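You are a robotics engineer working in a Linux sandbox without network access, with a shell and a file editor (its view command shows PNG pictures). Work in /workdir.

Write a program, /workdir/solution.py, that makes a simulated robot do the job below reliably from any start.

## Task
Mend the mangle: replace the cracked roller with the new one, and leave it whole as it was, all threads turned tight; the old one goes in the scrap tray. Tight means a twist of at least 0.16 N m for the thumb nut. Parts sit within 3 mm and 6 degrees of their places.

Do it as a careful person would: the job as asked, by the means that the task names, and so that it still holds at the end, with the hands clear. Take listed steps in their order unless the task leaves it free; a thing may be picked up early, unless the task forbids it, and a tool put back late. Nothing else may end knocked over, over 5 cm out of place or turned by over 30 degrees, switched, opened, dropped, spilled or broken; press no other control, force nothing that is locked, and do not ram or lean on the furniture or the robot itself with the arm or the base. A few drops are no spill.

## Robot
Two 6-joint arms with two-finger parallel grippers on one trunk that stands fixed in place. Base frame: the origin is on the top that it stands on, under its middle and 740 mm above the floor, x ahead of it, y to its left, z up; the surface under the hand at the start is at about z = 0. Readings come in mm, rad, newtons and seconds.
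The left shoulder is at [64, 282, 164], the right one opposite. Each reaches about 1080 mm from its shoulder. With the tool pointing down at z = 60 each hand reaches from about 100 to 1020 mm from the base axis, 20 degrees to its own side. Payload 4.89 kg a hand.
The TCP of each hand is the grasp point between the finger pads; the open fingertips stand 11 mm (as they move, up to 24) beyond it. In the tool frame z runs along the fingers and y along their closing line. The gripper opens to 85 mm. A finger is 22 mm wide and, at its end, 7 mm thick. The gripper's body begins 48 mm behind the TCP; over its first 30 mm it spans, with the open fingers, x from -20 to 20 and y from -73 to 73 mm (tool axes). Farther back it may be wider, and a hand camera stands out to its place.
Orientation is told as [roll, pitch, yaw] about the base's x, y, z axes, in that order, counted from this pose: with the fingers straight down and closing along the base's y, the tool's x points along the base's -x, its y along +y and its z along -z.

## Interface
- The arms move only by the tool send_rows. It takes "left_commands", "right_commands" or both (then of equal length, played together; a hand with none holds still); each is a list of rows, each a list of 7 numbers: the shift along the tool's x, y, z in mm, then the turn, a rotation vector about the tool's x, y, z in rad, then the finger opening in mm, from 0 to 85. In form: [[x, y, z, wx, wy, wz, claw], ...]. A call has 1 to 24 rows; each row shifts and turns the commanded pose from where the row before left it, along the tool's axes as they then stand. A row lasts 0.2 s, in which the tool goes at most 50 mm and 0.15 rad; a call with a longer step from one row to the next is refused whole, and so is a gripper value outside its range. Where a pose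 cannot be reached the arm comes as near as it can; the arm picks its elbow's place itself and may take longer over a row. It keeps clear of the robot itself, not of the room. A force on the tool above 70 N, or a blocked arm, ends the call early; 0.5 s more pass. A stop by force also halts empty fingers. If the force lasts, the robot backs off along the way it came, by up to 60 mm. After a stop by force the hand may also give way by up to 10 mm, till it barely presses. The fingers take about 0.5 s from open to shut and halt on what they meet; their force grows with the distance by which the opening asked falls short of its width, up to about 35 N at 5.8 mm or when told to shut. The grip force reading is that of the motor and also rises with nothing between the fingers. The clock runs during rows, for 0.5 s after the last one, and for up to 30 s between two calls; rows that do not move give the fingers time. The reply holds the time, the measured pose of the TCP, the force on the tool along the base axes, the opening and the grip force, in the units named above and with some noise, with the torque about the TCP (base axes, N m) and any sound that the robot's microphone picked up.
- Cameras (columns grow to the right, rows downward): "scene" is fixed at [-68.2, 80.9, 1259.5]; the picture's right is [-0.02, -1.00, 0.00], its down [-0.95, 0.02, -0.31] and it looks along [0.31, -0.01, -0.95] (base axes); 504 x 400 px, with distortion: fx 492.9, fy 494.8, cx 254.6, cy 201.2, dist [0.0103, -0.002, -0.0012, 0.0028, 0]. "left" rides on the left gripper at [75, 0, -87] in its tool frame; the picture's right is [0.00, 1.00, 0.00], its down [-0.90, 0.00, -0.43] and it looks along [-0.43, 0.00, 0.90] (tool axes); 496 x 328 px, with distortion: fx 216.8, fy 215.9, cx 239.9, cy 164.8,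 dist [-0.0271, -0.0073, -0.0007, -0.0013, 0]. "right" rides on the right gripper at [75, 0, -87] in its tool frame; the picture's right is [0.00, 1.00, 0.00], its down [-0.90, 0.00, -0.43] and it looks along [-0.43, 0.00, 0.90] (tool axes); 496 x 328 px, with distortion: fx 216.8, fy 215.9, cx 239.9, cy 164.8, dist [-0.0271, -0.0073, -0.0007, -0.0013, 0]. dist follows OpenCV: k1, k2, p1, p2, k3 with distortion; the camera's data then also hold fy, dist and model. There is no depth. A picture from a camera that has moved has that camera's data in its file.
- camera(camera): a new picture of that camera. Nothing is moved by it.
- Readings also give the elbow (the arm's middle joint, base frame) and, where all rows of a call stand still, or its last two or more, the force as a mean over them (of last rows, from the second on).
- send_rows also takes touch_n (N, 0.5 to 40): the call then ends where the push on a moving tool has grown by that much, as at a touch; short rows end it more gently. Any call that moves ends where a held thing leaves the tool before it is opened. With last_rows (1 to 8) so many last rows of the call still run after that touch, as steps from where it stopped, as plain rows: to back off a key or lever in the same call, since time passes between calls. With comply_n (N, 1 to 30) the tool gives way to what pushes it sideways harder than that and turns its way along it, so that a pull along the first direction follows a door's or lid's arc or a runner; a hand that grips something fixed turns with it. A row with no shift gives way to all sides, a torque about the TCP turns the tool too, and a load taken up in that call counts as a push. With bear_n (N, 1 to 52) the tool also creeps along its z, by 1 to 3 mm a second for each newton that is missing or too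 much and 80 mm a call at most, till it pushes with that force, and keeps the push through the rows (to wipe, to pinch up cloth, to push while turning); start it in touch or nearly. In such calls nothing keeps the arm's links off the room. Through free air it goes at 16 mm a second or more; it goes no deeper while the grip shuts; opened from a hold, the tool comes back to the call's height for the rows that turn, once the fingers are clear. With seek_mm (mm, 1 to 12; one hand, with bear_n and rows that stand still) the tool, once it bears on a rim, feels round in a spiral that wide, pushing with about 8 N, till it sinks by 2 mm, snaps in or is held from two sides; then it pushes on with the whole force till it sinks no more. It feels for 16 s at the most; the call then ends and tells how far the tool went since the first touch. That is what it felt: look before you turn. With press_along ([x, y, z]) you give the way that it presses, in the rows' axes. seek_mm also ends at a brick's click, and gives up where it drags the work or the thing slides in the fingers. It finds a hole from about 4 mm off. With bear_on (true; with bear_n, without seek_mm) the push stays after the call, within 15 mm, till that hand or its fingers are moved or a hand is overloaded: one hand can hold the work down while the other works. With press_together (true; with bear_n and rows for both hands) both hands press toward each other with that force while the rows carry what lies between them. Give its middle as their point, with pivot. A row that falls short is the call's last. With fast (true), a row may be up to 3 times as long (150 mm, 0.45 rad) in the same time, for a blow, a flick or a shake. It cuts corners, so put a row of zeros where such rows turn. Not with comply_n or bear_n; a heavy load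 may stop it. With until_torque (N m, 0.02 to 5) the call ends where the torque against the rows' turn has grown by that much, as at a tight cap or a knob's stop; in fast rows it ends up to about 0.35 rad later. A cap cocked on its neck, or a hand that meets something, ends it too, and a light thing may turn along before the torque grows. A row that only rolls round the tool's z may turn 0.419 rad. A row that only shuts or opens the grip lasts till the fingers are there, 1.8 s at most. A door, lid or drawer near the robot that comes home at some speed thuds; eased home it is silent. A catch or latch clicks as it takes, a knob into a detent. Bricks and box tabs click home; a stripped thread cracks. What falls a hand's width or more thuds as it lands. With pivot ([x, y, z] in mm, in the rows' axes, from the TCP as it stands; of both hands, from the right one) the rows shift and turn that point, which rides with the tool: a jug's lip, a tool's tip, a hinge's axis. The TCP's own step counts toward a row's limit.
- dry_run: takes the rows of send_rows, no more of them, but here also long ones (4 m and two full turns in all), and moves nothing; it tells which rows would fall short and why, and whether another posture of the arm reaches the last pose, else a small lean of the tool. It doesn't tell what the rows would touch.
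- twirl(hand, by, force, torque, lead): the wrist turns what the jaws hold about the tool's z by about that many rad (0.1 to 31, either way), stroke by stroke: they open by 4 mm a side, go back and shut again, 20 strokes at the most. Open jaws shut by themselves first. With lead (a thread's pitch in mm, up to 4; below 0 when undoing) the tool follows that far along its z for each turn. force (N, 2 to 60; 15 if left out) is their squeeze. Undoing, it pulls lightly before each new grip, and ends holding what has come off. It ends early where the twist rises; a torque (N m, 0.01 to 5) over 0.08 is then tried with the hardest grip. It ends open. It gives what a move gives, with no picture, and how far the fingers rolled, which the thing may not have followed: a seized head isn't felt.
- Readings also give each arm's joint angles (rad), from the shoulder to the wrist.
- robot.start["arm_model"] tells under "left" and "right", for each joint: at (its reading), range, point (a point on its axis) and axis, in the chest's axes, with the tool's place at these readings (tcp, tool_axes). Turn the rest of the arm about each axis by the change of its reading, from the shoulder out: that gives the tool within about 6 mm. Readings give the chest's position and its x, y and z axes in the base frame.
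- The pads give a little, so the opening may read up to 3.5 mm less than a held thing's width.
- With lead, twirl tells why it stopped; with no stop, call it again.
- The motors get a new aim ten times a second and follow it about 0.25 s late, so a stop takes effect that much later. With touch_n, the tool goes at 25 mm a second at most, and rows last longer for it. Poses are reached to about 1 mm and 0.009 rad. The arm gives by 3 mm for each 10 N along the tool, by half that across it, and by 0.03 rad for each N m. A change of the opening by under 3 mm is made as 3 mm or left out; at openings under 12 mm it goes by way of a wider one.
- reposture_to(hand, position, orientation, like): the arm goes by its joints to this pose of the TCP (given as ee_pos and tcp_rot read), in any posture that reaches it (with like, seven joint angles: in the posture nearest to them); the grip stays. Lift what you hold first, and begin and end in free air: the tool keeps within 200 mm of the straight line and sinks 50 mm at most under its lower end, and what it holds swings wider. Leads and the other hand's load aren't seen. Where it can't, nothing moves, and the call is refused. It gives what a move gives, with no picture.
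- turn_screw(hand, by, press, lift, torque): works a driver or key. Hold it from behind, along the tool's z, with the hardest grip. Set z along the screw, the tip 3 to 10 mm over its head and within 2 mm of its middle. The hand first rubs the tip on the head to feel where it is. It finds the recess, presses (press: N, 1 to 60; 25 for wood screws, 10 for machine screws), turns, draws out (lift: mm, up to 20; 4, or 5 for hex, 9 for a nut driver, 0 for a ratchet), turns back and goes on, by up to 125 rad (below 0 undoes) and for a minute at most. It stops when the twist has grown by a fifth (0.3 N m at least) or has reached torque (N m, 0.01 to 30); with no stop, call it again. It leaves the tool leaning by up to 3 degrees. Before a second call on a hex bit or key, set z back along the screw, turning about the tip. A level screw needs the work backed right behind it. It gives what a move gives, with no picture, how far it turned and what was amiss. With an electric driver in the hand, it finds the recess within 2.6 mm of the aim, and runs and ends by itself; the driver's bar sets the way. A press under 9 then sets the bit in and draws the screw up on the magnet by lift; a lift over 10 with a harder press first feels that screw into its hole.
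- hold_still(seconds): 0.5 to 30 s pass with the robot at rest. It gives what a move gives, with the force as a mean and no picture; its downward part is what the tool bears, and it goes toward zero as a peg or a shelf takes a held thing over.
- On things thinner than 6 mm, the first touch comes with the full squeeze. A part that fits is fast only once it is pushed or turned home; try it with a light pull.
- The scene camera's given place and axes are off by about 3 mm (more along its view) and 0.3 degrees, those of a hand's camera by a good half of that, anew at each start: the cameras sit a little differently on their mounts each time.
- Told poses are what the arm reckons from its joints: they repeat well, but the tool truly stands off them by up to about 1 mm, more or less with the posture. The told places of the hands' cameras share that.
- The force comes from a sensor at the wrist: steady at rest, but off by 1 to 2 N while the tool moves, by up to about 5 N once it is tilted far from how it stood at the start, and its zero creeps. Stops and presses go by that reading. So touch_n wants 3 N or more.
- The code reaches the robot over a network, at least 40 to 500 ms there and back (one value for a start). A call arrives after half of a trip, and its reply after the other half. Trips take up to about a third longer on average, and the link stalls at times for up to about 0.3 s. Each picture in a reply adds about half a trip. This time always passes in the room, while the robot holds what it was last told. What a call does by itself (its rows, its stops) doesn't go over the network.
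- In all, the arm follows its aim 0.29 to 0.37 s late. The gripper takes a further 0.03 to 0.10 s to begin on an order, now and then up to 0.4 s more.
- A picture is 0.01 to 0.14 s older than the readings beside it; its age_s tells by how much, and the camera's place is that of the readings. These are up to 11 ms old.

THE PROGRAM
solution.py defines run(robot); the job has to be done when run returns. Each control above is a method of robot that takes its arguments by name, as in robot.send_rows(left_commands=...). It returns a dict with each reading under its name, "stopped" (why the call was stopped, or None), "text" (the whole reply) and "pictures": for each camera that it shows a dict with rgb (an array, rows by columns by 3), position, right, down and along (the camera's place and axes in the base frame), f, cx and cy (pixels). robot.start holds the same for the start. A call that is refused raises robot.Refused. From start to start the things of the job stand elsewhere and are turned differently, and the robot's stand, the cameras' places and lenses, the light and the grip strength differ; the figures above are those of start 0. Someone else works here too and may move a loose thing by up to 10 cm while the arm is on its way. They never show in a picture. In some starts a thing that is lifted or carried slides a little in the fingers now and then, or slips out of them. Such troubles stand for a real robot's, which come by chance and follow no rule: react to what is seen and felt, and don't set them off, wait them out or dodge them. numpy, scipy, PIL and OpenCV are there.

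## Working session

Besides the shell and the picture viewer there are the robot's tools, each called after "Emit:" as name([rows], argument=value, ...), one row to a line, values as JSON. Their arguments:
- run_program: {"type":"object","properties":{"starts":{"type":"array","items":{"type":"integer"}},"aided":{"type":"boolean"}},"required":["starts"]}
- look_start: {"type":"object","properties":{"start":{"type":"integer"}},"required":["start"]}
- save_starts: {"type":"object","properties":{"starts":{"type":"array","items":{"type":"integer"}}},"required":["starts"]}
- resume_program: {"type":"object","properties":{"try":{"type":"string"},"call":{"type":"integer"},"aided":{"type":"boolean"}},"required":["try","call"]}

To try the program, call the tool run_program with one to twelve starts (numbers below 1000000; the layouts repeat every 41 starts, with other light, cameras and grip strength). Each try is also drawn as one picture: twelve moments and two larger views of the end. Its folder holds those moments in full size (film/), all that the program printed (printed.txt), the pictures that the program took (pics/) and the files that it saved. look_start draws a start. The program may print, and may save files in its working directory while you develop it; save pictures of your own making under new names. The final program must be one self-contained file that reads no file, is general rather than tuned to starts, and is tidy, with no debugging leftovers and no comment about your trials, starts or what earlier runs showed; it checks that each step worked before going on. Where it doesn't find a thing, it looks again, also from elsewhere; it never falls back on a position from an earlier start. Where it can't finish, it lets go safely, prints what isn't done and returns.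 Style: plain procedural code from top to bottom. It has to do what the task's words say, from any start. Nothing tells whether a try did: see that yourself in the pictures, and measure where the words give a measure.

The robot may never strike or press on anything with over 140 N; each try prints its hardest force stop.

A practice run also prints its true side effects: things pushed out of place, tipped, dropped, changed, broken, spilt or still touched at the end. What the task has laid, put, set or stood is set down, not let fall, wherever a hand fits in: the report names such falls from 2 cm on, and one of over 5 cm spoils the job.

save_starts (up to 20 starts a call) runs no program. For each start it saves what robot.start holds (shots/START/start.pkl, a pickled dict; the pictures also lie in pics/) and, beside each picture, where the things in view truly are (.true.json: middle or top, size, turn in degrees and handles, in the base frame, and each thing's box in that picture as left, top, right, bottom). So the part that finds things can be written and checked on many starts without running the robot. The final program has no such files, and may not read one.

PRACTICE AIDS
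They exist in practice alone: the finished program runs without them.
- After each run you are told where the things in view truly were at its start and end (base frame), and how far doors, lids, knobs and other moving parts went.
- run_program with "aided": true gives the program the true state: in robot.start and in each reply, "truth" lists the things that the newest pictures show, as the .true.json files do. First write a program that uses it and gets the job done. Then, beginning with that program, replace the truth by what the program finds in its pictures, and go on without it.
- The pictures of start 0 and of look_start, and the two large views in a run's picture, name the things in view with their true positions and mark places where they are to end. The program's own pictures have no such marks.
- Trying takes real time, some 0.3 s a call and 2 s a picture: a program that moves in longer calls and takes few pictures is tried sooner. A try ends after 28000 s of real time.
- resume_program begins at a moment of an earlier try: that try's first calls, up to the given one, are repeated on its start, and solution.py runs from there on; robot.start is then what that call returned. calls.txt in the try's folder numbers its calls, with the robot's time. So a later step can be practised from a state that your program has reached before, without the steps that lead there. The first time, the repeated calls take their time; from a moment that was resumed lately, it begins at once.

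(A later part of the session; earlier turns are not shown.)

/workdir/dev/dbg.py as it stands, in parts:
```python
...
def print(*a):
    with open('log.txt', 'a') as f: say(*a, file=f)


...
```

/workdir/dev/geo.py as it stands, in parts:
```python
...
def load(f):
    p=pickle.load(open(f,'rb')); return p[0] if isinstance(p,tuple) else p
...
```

```bash
cd /workdir; cat dev/up.py; cat runs/012_start0/solution.py | tail -70; cat runs/012_start0/printed.txt | cut -c1-220 | head -70
```

```text
import sys,pickle,cv2,numpy as np
out=sys.argv[1]; k=float(sys.argv[2]); ims=[]
for f in sys.argv[3:]:
    if f.endswith('.pkl'):
        p=pickle.load(open(f,'rb')); p=p[0] if isinstance(p,tuple) else p
        im=p['rgb'][:,:,::-1]
    else: im=cv2.imread(f)
    im=cv2.resize(im[::-1,::-1],None,fx=k,fy=k,interpolation=cv2.INTER_CUBIC)
    cv2.putText(im,f.split('/')[-1],(5,20),0,0.6,(0,255,255),1)
    ims.append(im)
n=max(1,int(2000//ims[0].shape[1])); n=min(n,len(ims))
while len(ims)%n: ims.append(ims[0]*0)
cv2.imwrite(out,np.vstack([np.hstack(ims[i:i+n]) for i in range(0,len(ims),n)]))
        R=R@Rot.from_rotvec(w/n).as_matrix()
    return rows
def send(h,rows,**kw):
    for i in range(0,len(rows),24):
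        r=note(S['robot'].send_rows(**{h+'_commands':[[float(x) for x in q] for q in rows[i:i+24]]},**kw))
        if r['stopped']:
            S[h]=pose(h); S[h+'claw']=rows[-1][6]; return r
    p,R=S[h]
    for q in rows:
        p=p+R@np.array(q[:3],float); R=R@Rot.from_rotvec(q[3:6]).as_matrix()
    S[h]=(p,R); S[h+'claw']=rows[-1][6]
    return r
def still(h,n=1,claw=None):
    return [[0,0,0,0,0,0,S[h+'claw'] if claw is None else claw]]*n
def move(h,p,R=None,claw=None,step=45,rest=0,**kw):
    p0,Ra=S[h]
    if R is None:R=Ra
    if claw is None: claw=S[h+'claw']
    return send(h,rows_to(p0,Ra,np.array(p,float),R,claw,step)+still(h,rest,claw),**kw)
def fine(h,p,R=None,claw=None):
    if R is None:R=S[h][1]
    move(h,p,R,claw,rest=2); S[h]=pose(h)
    if np.linalg.norm(S[h][0]-p)>0.35 or np.linalg.norm(Rot.from_matrix(S[h][1].T@R).as_rotvec())>0.004: move(h,p,R,rest=1)
def rel(h,d,**kw):
    return move(h,S[h][0]+np.array(d,float),**kw)
def grip(h,claw):
    return send(h,still(h,3,claw))
def roll(a,claw,dz=0,rate=0.41):
    n=max(1,int(np.ceil(abs(a)/rate))); return [[0,0,dz/n,0,0,a/n,claw]]*n
def q6(h): return S['r'][h+'_joint angles'][6]
def snap(c,name=None):
    r=S['robot'].camera(camera=c)
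    pic=r['pictures'][c]
    if name: pickle.dump((pic,r.get('truth'),{k:v for k,v in r.items() if k not in('pictures','truth','text')}),open(name+'.pkl','wb'))
    S['truth']=r.get('truth')
    return pic
def tr(n):
    print('   ',[(t['name'],t['centre'],t.get('yaw'),t.get('tilt')) for t in S['truth'] if n in t['name']])
def begin(robot):
    S['robot']=robot; S['r']=robot.start
    for h in('left','right'):
        S[h]=pose(h); S[h+'claw']=85 if robot.start[h+'_grip_force']<5 else 0
def cam_pose(cp,target,yaw=None):
    d=np.array(target,float)-np.array(cp,float); d/=np.linalg.norm(d)
    el=np.arccos(-d[2]); yaw=np.arctan2(d[1],d[0]) if yaw is None else yaw
    R=ori(0,-(el-0.445),yaw)
    return np.array(cp,float)-R@np.array([75,0,-87.]),R
def full(n):
    print('   ',[t for t in S['truth'] if n in t['name']])
def run(robot):
    begin(robot)
    h='right'; Y=ori(0,0,PI/2)
    snap(h); full('yoke')
    grip(h,46); move(h,[298,-87,280]); move(h,[298,50,280],claw=0); 
    for y in (50,-50,150):
        move(h,[298,y,250]); move(h,[298,y,225],step=5,touch_n=10); brief(h,'press'); snap(h); full('yoke'); move(h,[298,y,280])
    move(h,[298,-87,280],claw=46); fine(h,[298.3,-87,244],ori()); send(h,roll(-2.9-q6(h),46)); brief(h)
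    for k in range(9):
        a=2.9-q6(h)
        send(h,still(h,1,0)+[[0,0,1.0 if k==0 else 0,0,0,0,0]]); brief(h,'grip')
        if k<6: r=send(h,roll(a,0,a/2/PI*1.25),until_torque=0.15); 
        else: r=send(h,roll(a,0,a/2/PI*1.25,rate=0.1),until_torque=0.15); 
        brief(h,f'turn{k}'); snap(h); full('nut')
        if r['stopped']: print(r['text']); break
        send(h,still(h,1,38)+roll(-5.8,38))
    send(h,still(h,3)); brief(h,'rest')
    for i in range(25):
        r=send(h,roll(0.03,0)+still(h,1)); brief(h,'slow')
        if 'crack' in r['text']: print(r['text']); break
    snap(h); full('nut')
    [{'name': 'yoke bar', 'centre': [297.0, 49.0, 201.0], 'size': [304.0, 32.0, 16.0], 'yaw': -90.0, 'tilt': 2, 'foot_top_z': [192.0, 209.0]}]
press t 577.7 r [297.0, 50.2, 232.4] [0.002, -0.005, 0.007] F [0.0, -0.5, 1.1] T [0.08, -0.04, 0.04] op 0.0 27.8 q6 0.841 stopped in row 5 (right hand): the force on the tool changed by as much as was asked; the  
    [{'name': 'yoke bar', 'centre': [298.0, 49.0, 201.0], 'size': [304.0, 32.0, 16.0], 'yaw': -90.0, 'tilt': 1, 'foot_top_z': [192.0, 209.0]}]
press t 582.1 r [297.1, -50.4, 232.4] [0.0, -0.002, 0.005] F [0.5, 0.0, 2.0] T [0.0, -0.03, 0.03] op 0.0 24.9 q6 0.686 stopped in row 5 (right hand): the force on the tool changed by as much as was asked; the  
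    [{'name': 'yoke bar', 'centre': [298.0, 49.0, 201.0], 'size': [304.0, 32.0, 16.0], 'yaw': -90.0, 'tilt': 1, 'foot_top_z': [192.0, 209.0]}]
press t 587.0 r [298.6, 150.0, 232.6] [0.0, -0.002, 0.005] F [1.0, -0.5, 1.3] T [0.04, 0.05, 0.03] op 0.0 24.7 q6 0.951 stopped in row 5 (right hand): the force on the tool changed by as much as was asked; the  
    [{'name': 'yoke bar', 'centre': [297.0, 49.0, 201.0], 'size': [304.0, 32.0, 16.0], 'yaw': -90.0, 'tilt': 0, 'foot_top_z': [193.0, 209.0]}]
 t 595.1 r [298.2, -87.0, 243.7] [0.003, -0.007, -2.768] F [0.2, -0.3, -0.5] T [0.04, 0.01, 0.04] op 45.5 0.2 q6 -2.897  
grip t 596.4 r [298.2, -86.9, 243.8] [0.002, -0.007, -2.772] F [-0.5, -0.8, 2.2] T [0.1, -0.02, 0.04] op 30.0 34.8 q6 -2.896  
turn0 t 600.1 r [298.3, -87.1, 242.7] [-0.002, 0.0, -2.29] F [-0.5, -0.7, 2.6] T [0.06, -0.14, 0.07] op 30.0 34.3 q6 2.904  
    [{'name': 'thumb nut', 'centre': [464.0, -68.0, 8.0], 'size': [30.0, 30.0, 16.0], 'yaw': -157.0, 'tilt': 0, 'foot_top_z': [0.0, 16.0]}, {'name': 'thumb nut', 'centre': [298.0, -87.0, 224.0], 'size': [30.0, 30.0, 16.0
grip t 605.7 r [298.3, -86.9, 241.3] [0.0, -0.004, -2.768] F [0.4, -0.7, 0.0] T [0.13, 0.04, 0.05] op 28.9 34.5 q6 -2.899  
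turn1 t 609.4 r [298.3, -87.1, 240.1] [-0.002, -0.002, -2.292] F [0.1, -0.6, -0.2] T [0.07, -0.02, 0.05] op 27.8 34.5 q6 2.908  
    [{'name': 'thumb nut', 'centre': [464.0, -68.0, 8.0], 'size': [30.0, 30.0, 16.0], 'yaw': -157.0, 'tilt': 0, 'foot_top_z': [0.0, 16.0]}, {'name': 'thumb nut', 'centre': [298.0, -87.0, 223.0], 'size': [30.0, 30.0, 16.0
grip t 615.0 r [298.3, -87.0, 239.8] [0.0, -0.005, -2.773] F [0.8, -0.9, -0.1] T [0.07, 0.05, 0.02] op 30.0 35.0 q6 -2.894  
turn2 t 619.1 r [298.4, -87.1, 238.8] [-0.002, 0.0, -2.288] F [-0.6, 0.0, -0.2] T [-0.03, -0.23, 0.04] op 30.0 34.6 q6 2.902  
    [{'name': 'thumb nut', 'centre': [464.0, -68.0, 8.0], 'size': [30.0, 30.0, 16.0], 'yaw': -157.0, 'tilt': 0, 'foot_top_z': [0.0, 16.0]}, {'name': 'thumb nut', 'centre': [298.0, -87.0, 221.0], 'size': [30.0, 30.0, 16.0
grip t 624.7 r [298.4, -87.0, 238.4] [0.002, -0.003, -2.77] F [0.2, -0.5, -0.1] T [0.06, -0.01, 0.03] op 29.2 34.5 q6 -2.897  
turn3 t 628.4 r [298.3, -86.9, 237.0] [0.0, 0.0, -2.281] F [0.0, -0.3, 0.1] T [0.02, 0.01, 0.06] op 29.2 35.2 q6 2.897  
    [{'name': 'thumb nut', 'centre': [464.0, -68.0, 8.0], 'size': [30.0, 30.0, 16.0], 'yaw': -157.0, 'tilt': 0, 'foot_top_z': [0.0, 16.0]}, {'name': 'thumb nut', 'centre': [298.0, -87.0, 220.0], 'size': [30.0, 30.0, 16.0
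grip t 634.0 r [298.4, -86.8, 236.7] [0.0, -0.004, -2.766] F [0.6, -0.7, -0.5] T [0.0, -0.01, 0.0] op 28.9 34.3 q6 -2.901  
turn4 t 638.9 r [298.2, -86.9, 235.3] [0.0, 0.0, -2.285] F [0.1, -0.2, -0.4] T [0.01, 0.02, 0.05] op 27.8 34.9 q6 2.901  
    [{'name': 'thumb nut', 'centre': [464.0, -68.0, 8.0], 'size': [30.0, 30.0, 16.0], 'yaw': -157.0, 'tilt': 0, 'foot_top_z': [0.0, 16.0]}, {'name': 'thumb nut', 'centre': [298.0, -87.0, 219.0], 'size': [30.0, 30.0, 16.0
grip t 644.5 r [298.4, -86.8, 235.5] [0.0, -0.009, -2.773] F [0.3, -0.7, 0.9] T [0.06, -0.01, 0.03] op 29.6 34.7 q6 -2.896  
turn5 t 648.2 r [298.2, -87.1, 234.2] [-0.002, 0.0, -2.287] F [0.2, -0.1, 0.3] T [-0.03, -0.12, 0.06] op 29.6 34.8 q6 2.901  
    [{'name': 'thumb nut', 'centre': [464.0, -68.0, 8.0], 'size': [30.0, 30.0, 16.0], 'yaw': -157.0, 'tilt': 0, 'foot_top_z': [0.0, 16.0]}, {'name': 'thumb nut', 'centre': [298.0, -87.0, 218.0], 'size': [30.0, 30.0, 16.0
grip t 653.8 r [298.4, -86.9, 234.1] [0.004, -0.002, -2.766] F [0.2, -0.8, 0.3] T [0.11, -0.06, 0.04] op 29.2 35.1 q6 -2.899  
turn6 t 660.9 r [298.0, -87.2, 233.5] [0.004, 0.002, 0.827] F [0.0, 0.0, -0.2] T [0.02, 0.0, 0.01] op 28.9 34.6 q6 -0.213 stopped in row 5 (right hand): the torque grew by the amount asked; the commanded pose is  
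    [{'name': 'thumb nut', 'centre': [464.0, -68.0, 8.0], 'size': [30.0, 30.0, 16.0], 'yaw': -157.0, 'tilt': 0, 'foot_top_z': [0.0, 16.0]}, {'name': 'thumb nut', 'centre': [298.0, -87.0, 217.0], 'size': [30.0, 30.0, 16.0
t: 660.9
left_ee_pos: [420.4, 399.1, 407.4]
left_tcp_rot: [-0.003, 0.002, -1.564]
left_wrist_force: [0.3, -0.8, 0.3]
left_ft_torque: [0.1, 0.01, 0.0]
left_opening: 59.9
left_grip_force: 0.0
left_joint angles: [-0.319, -0.351, 0.0, 1.7, 1.346, 1.574, -1.885]
left_elbow: [-76.9, 367.1, 563.0]
right_ee_pos: [298.0, -87.2, 233.5]
right_tcp_rot: [0.004, 0.002, 0.827]
right_wrist_force: [0.0, 0.0, -0.2]
right_ft_torque: [0.02, 0.0, 0.01]
right_opening: 28.9
right_grip_force: 34.6
right_joint angles: [0.614, -0.216, 0.0, 2.054, 1.836, 1.569, -0.213]
right_elbow: [-19.1, -467.0, 579.1]
right joints allow a turn about the tool's z of: [3.142, -2.793]
chest position: [0.1, -0.0, 164.0]
chest axes: [[1.0, 0.0, 0.0], [0.0, 1.0, 0.0], [0.0, 0.0, 1.0]]
stopped in row 5 (right hand): the torque grew by the amount asked; the commanded pose is now the measured one
rest t 662.3 r [298.0, -87.2, 233.5] [0.003, 0.002, 0.829] F [-0.0, -0.0, -0.1] T [0.0, 0.0, 0.02] op 28.9 35.0 q6 -0.215  
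slow t 663.4 r [298.0, -87.2, 233.5] [0.004, 0.002, 0.81] F [-0.3, -1.1, -0.3] T [0.11, -0.06, 0.29] op 28.9 34.4 q6 -0.195  
slow t 664.5 r [298.0, -87.2, 233.5] [0.004, 0.002, 0.784] F [0.3, -0.5, -0.4] T [0.05, 0.02, 0.31] op 28.9 35.1 q6 -0.169  
slow t 665.6 r [298.0, -87.2, 233.5] [0.004, 0.002, 0.752] F [-0.1, -0.3, -0.3] T [-0.01, -0.06, 0.32] op 28.9 34.8 q6 -0.138  
slow t 666.7 r [298.0, -87.2, 233.5] [0.003, 0.002, 0.722] F [0.7, -0.4, 0.1] T [0.01, 0.07, 0.32] op 28.9 34.5 q6 -0.108  
slow t 667.8 r [298.0, -87.1, 233.5] [0.003, 0.002, 0.69] F [0.3, -0.6, 0.3] T [0.05, 0.0, 0.33] op 28.9 34.8 q6 -0.075  
slow t 668.9 r [298.0, -87.1, 233.5] [0.003, 0.002, 0.66] F [1.2, -1.4, 0.2] T [0.16, 0.14, 0.33] op 28.9 34.8 q6 -0.045  
slow t 670.0 r [298.0, -87.1, 233.4] [0.002, 0.0, 0.642] F [1.2, -0.9, 0.4] T [0.05, 0.09, 0.61] op 28.9 34.7 q6 -0.026  
slow t 671.1 r [298.0, -87.1, 233.4] [0.002, 0.0, 0.611] F [0.3, -0.8, 0.5] T [0.05, -0.02, 0.59] op 28.9 35.3 q6 0.005  
slow t 672.2 r [298.0, -87.1, 233.3] [0.0, 0.0, 0.578] F [1.1, -0.9, 0.1] T [0.08, 0.07, 0.54] op 29.2 34.6 q6 0.038  
slow t 673.3 r [298.0, -87.0, 233.3] [0.0, 0.0, 0.546] F [0.6, -0.7, 0.3] T [0.06, 0.02, 0.52] op 29.2 35.3 q6 0.072  
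slow t 674.4 r [298.1, -87.0, 233.3] [0.0, 0.0, 0.515] F [0.4, -0.3, 0.4] T [0.0, -0.02, 0.48] op 29.6 35.5 q6 0.101  
slow t 676.4 r [298.0, -87.1, 233.3] [0.0, 0.0, 0.483] F [0.1, -1.1, 0.3] T [0.08, 0.05, 0.43] op 29.6 34.4 q6 0.133  
slow t 677.5 r [298.0, -87.0, 233.3] [0.0, 0.0, 0.451] F [0.8, -0.4, 0.6] T [0.02, 0.06, 0.43] op 29.6 34.4 q6 0.166  
slow t 678.6 r [298.0, -87.0, 233.3] [0.0, 0.0, 0.423] F [0.7, -0.3, -0.2] T [0.02, 0.07, 0.39] op 29.6 34.8 q6 0.194  
slow t 679.8 r [298.0, -87.0, 233.3] [0.0, 0.0, 0.39] F [-0.1, -0.5, 0.3] T [0.04, -0.06, 0.36] op 30.0 35.0 q6 0.227  
slow t 680.9 r [298.0, -87.0, 233.3] [0.0, 0.0, 0.363] F [0.7, -1.0, 0.0] T [0.1, 0.07, 0.31] op 30.0 34.9 q6 0.253  
slow t 682.0 r [298.0, -87.0, 233.3] [0.0, 0.0, 0.332] F [1.0, -1.1, -0.4] T [0.12, 0.1, 0.31] op 30.0 35.3 q6 0.284  
slow t 683.1 r [298.0, -87.0, 233.3] [0.0, 0.0, 0.3] F [0.0, -0.8, -0.3] T [0.1, -0.02, 0.26] op 29.6 34.8 q6 0.318  
slow t 684.2 r [297.9, -87.0, 233.3] [0.0, 0.0, 0.271] F [0.2, -0.4, 0.2] T [0.04, 0.03, 0.24] op 29.6 35.0 q6 0.346  
```

View /workdir/runs/016_start2/film.png

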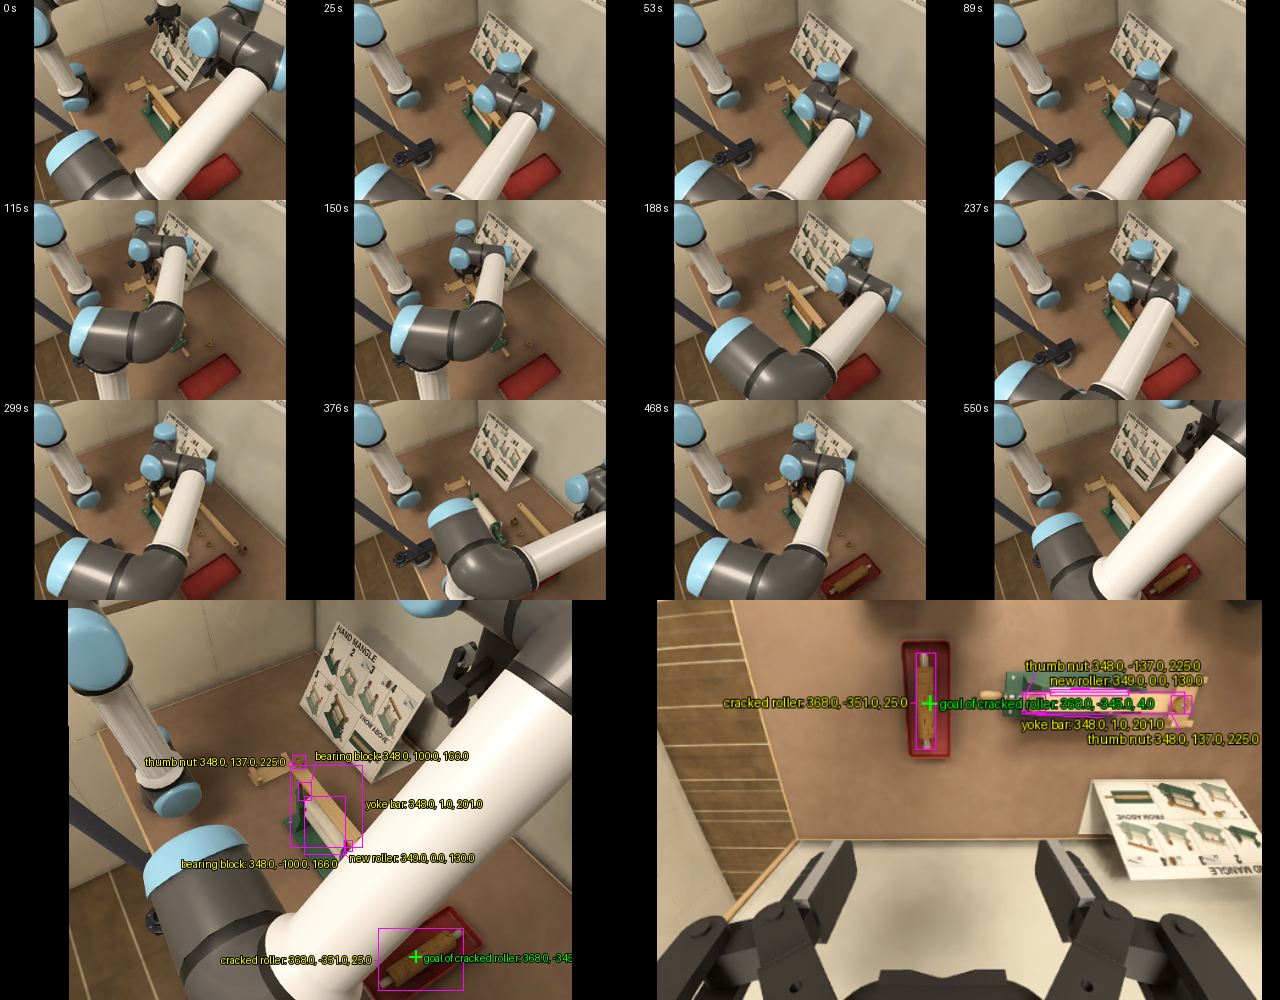

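```bash
cd /workdir; for r in 015_start5 016_start8 016_start17 016_start19; do echo == $r; grep -n -B2 -A3 "left the tool" runs/$r/log.txt | cut -c1-260 | head -8; grep "seen stuck" runs/$r/log.txt; grep origin runs/$r/log.txt; done
python3 - <<'E'
import pickle,numpy as np
np.set_printoptions(suppress=True,linewidth=200,precision=2)
S=set()
for n in range(41):
    s=pickle.load(open(f'/workdir/shots/{n}/start.pkl','rb'))
    S.add((tuple(np.round(np.array(s['left_ee_pos'])/10).astype(int).tolist()),tuple(np.round(np.array(s['right_ee_pos'])/10).astype(int).tolist()),round(s['left_opening']),tuple(np.round(s['left_tcp_rot'],1).tolist()),tuple(np.round(s['right_tcp_rot'],1).tolist())))
print(len(S)); 
for x in sorted(S)[::4]: print(x)
print(s.keys()); print(s['pictures']['left'].keys())
E
```

```text
== 015_start5
== 016_start8
75-515 r grip nut1 [428.1, -139.6, 27.5] [0.005, 0.004, 1.576] F [-0.4, -0.3, -0.5] T [0.02, -0.03, -0.01] op 27.6 42.2
76-   inhand nut1_grip [ 0.3  0.  19.5] yaw -68.0 tilt 0 ft [0.0, 16.0] op 27.6
77:519 r STOP stopped in row 5 (right hand): the held thing left the tool; the commanded pose is now the measured  [375.1, -28.0, 274.6] [0.0, 0.007, 0.938] F [-0.5, -0.1, -0.3] T [-0.01, -0.07, -0.01] op 0.0 31.0 heard: thud
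78-STUCK travel
79-     seen stuck thumb nut [390.0, -70.0, 8.0] -89.0 0 [0.0, 16.0]
80-[{'name': 'new roller', 'centre': [299.0, 0.0, 130.0], 'size': [228.0, 42.0, 42.0], 'yaw': 90.0, 'tilt': 1, 'foot_top_z': [108.0, 152.0]}, {'name': 'bearing block', 'centre': [297.0, 101.0, 166.0], 'size': [25.0, 32.0, 54.0], 'yaw': -90.0, 'tilt': 2, 'foot_
     seen stuck thumb nut [390.0, -70.0, 8.0] -89.0 0 [0.0, 16.0]
origin [298.3   0.    0. ]
== 016_start17
18-184 r pull 6 [297.8, 136.6, 247.5] [-0.004, 0.001, -2.44] F [-0.0, -0.1, -1.6] T [0.04, -0.04, 0.02] op 27.5 37.8
19-   inhand nutoff [ 0.4 -0.1 20.5] yaw 62.0 tilt 0 ft [219.0, 236.0] op 27.5
20:190 r STOP stopped in row 12 (right hand): the held thing left the tool; the commanded pose is now the measured [392.2, -65.6, 276.8] [-0.005, -0.007, 2.183] F [-0.1, -0.3, -0.4] T [0.05, 0.01, -0.01] op 0.0 28.0 heard: thud
21-STUCK travel
22-     seen stuck thumb nut [379.0, -38.0, 8.0] -20.0 0 [0.0, 16.0]
23-[{'name': 'new roller', 'centre': [277.0, 201.0, 21.0], 'size': [228.0, 42.0, 42.0], 'yaw': 169.0, 'tilt': 0, 'foot_top_z': [0.0, 42.0]}, {'name': 'bearing block', 'centre': [298.0, 100.0, 166.0], 'size': [25.0, 32.0, 54.0], 'yaw': -90.0, 'tilt': 2, 'foot_t
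     seen stuck thumb nut [379.0, -38.0, 8.0] -20.0 0 [0.0, 16.0]
origin [298.3   0.    0. ]
== 016_start19
57-393 r grip block1 [488.0, -25.8, 51.1] [-0.001, 0.003, 1.571] F [-0.7, -0.4, 0.8] T [0.08, -0.06, 0.02] op 32.0 41.2
58-   inhand block1_grip [ 0.1  0.  24.1] yaw -90.0 tilt 0 ft [0.0, 54.0] op 32.0
59:397 r STOP stopped in row 6 (right hand): the held thing left the tool; the commanded pose is now the measured  [373.0, 119.6, 296.9] [-0.003, 0.005, 1.569] F [0.3, 0.7, -0.9] T [-0.06, 0.07, 0.0] op 0.0 23.0 heard: thud
60-STUCK travel
61-     seen stuck bearing block [615.0, 109.0, 26.0] 42.0 92 [4.0, 47.0]
62-     seen stuck bearing block [633.0, 113.0, 23.0] 52.0 81 [1.0, 44.0]
     seen stuck bearing block [615.0, 109.0, 26.0] 42.0 92 [4.0, 47.0]
     seen stuck bearing block [633.0, 113.0, 23.0] 52.0 81 [1.0, 44.0]
     seen stuck bearing block [635.0, 108.0, 18.0] 67.0 92 [0.0, 36.0]
origin [348.3  50.    0. ]
41
((34, 19, 51), (37, -11, 51), 85, (0.0, 0.0, -0.0), (0.0, 0.0, 0.0))
((36, 16, 48), (38, -9, 46), 85, (0.0, 0.0, 0.0), (0.0, 0.0, 0.0))
((37, 42, 42), (39, 2, 48), 85, (0.0, 0.0, 0.0), (0.0, 0.0, 0.0))
((38, 9, 47), (42, -22, 47), 85, (0.0, -0.0, 0.0), (-0.0, 0.0, -0.0))
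((40, 26, 42), (37, -12, 49), 85, (0.0, 0.0, -0.0), (0.0, 0.0, 0.0))
((44, 17, 43), (41, -24, 47), 85, (0.0, -0.0, 0.0), (0.0, 0.0, 0.0))
((45, 15, 44), (42, -21, 49), 85, (0.0, 0.0, 0.0), (0.0, 0.0, 0.0))
((47, 30, 45), (37, -12, 48), 85, (-0.0, 0.0, 0.0), (0.0, 0.0, 0.0))
((48, 28, 46), (38, -9, 42), 85, (0.0, 0.0, -0.0), (0.0, 0.0, 0.0))
((51, 23, 42), (38, -9, 48), 85, (-0.0, 0.0, 0.0), (0.0, 0.0, -0.0))
((52, 22, 42), (37, -12, 48), 85, (0.0, 0.0, -0.0), (0.0, -0.0, 0.0))
dict_keys(['stopped', 'text', 't', 'left_ee_pos', 'left_tcp_rot', 'left_wrist_force', 'left_ft_torque', 'left_opening', 'left_grip_force', 'left_joint angles', 'left_elbow', 'right_ee_pos', 'right_tcp_rot', 'right_wrist_force', 'right_ft_torque', 'right_opening', 'right_grip_force', 'right_joint angles', 'right_elbow', 'chest position', 'chest axes', 'pictures', 'arm_model'])
dict_keys(['position', 'right', 'down', 'along', 'f', 'cx', 'cy', 'fy', 'dist', 'model', 'age_s', 'rgb'])grep: runs/015_start5/log.txt: No such file or directory
grep: runs/015_start5/log.txt: No such file or directory
grep: runs/015_start5/log.txt: No such file or directory
```

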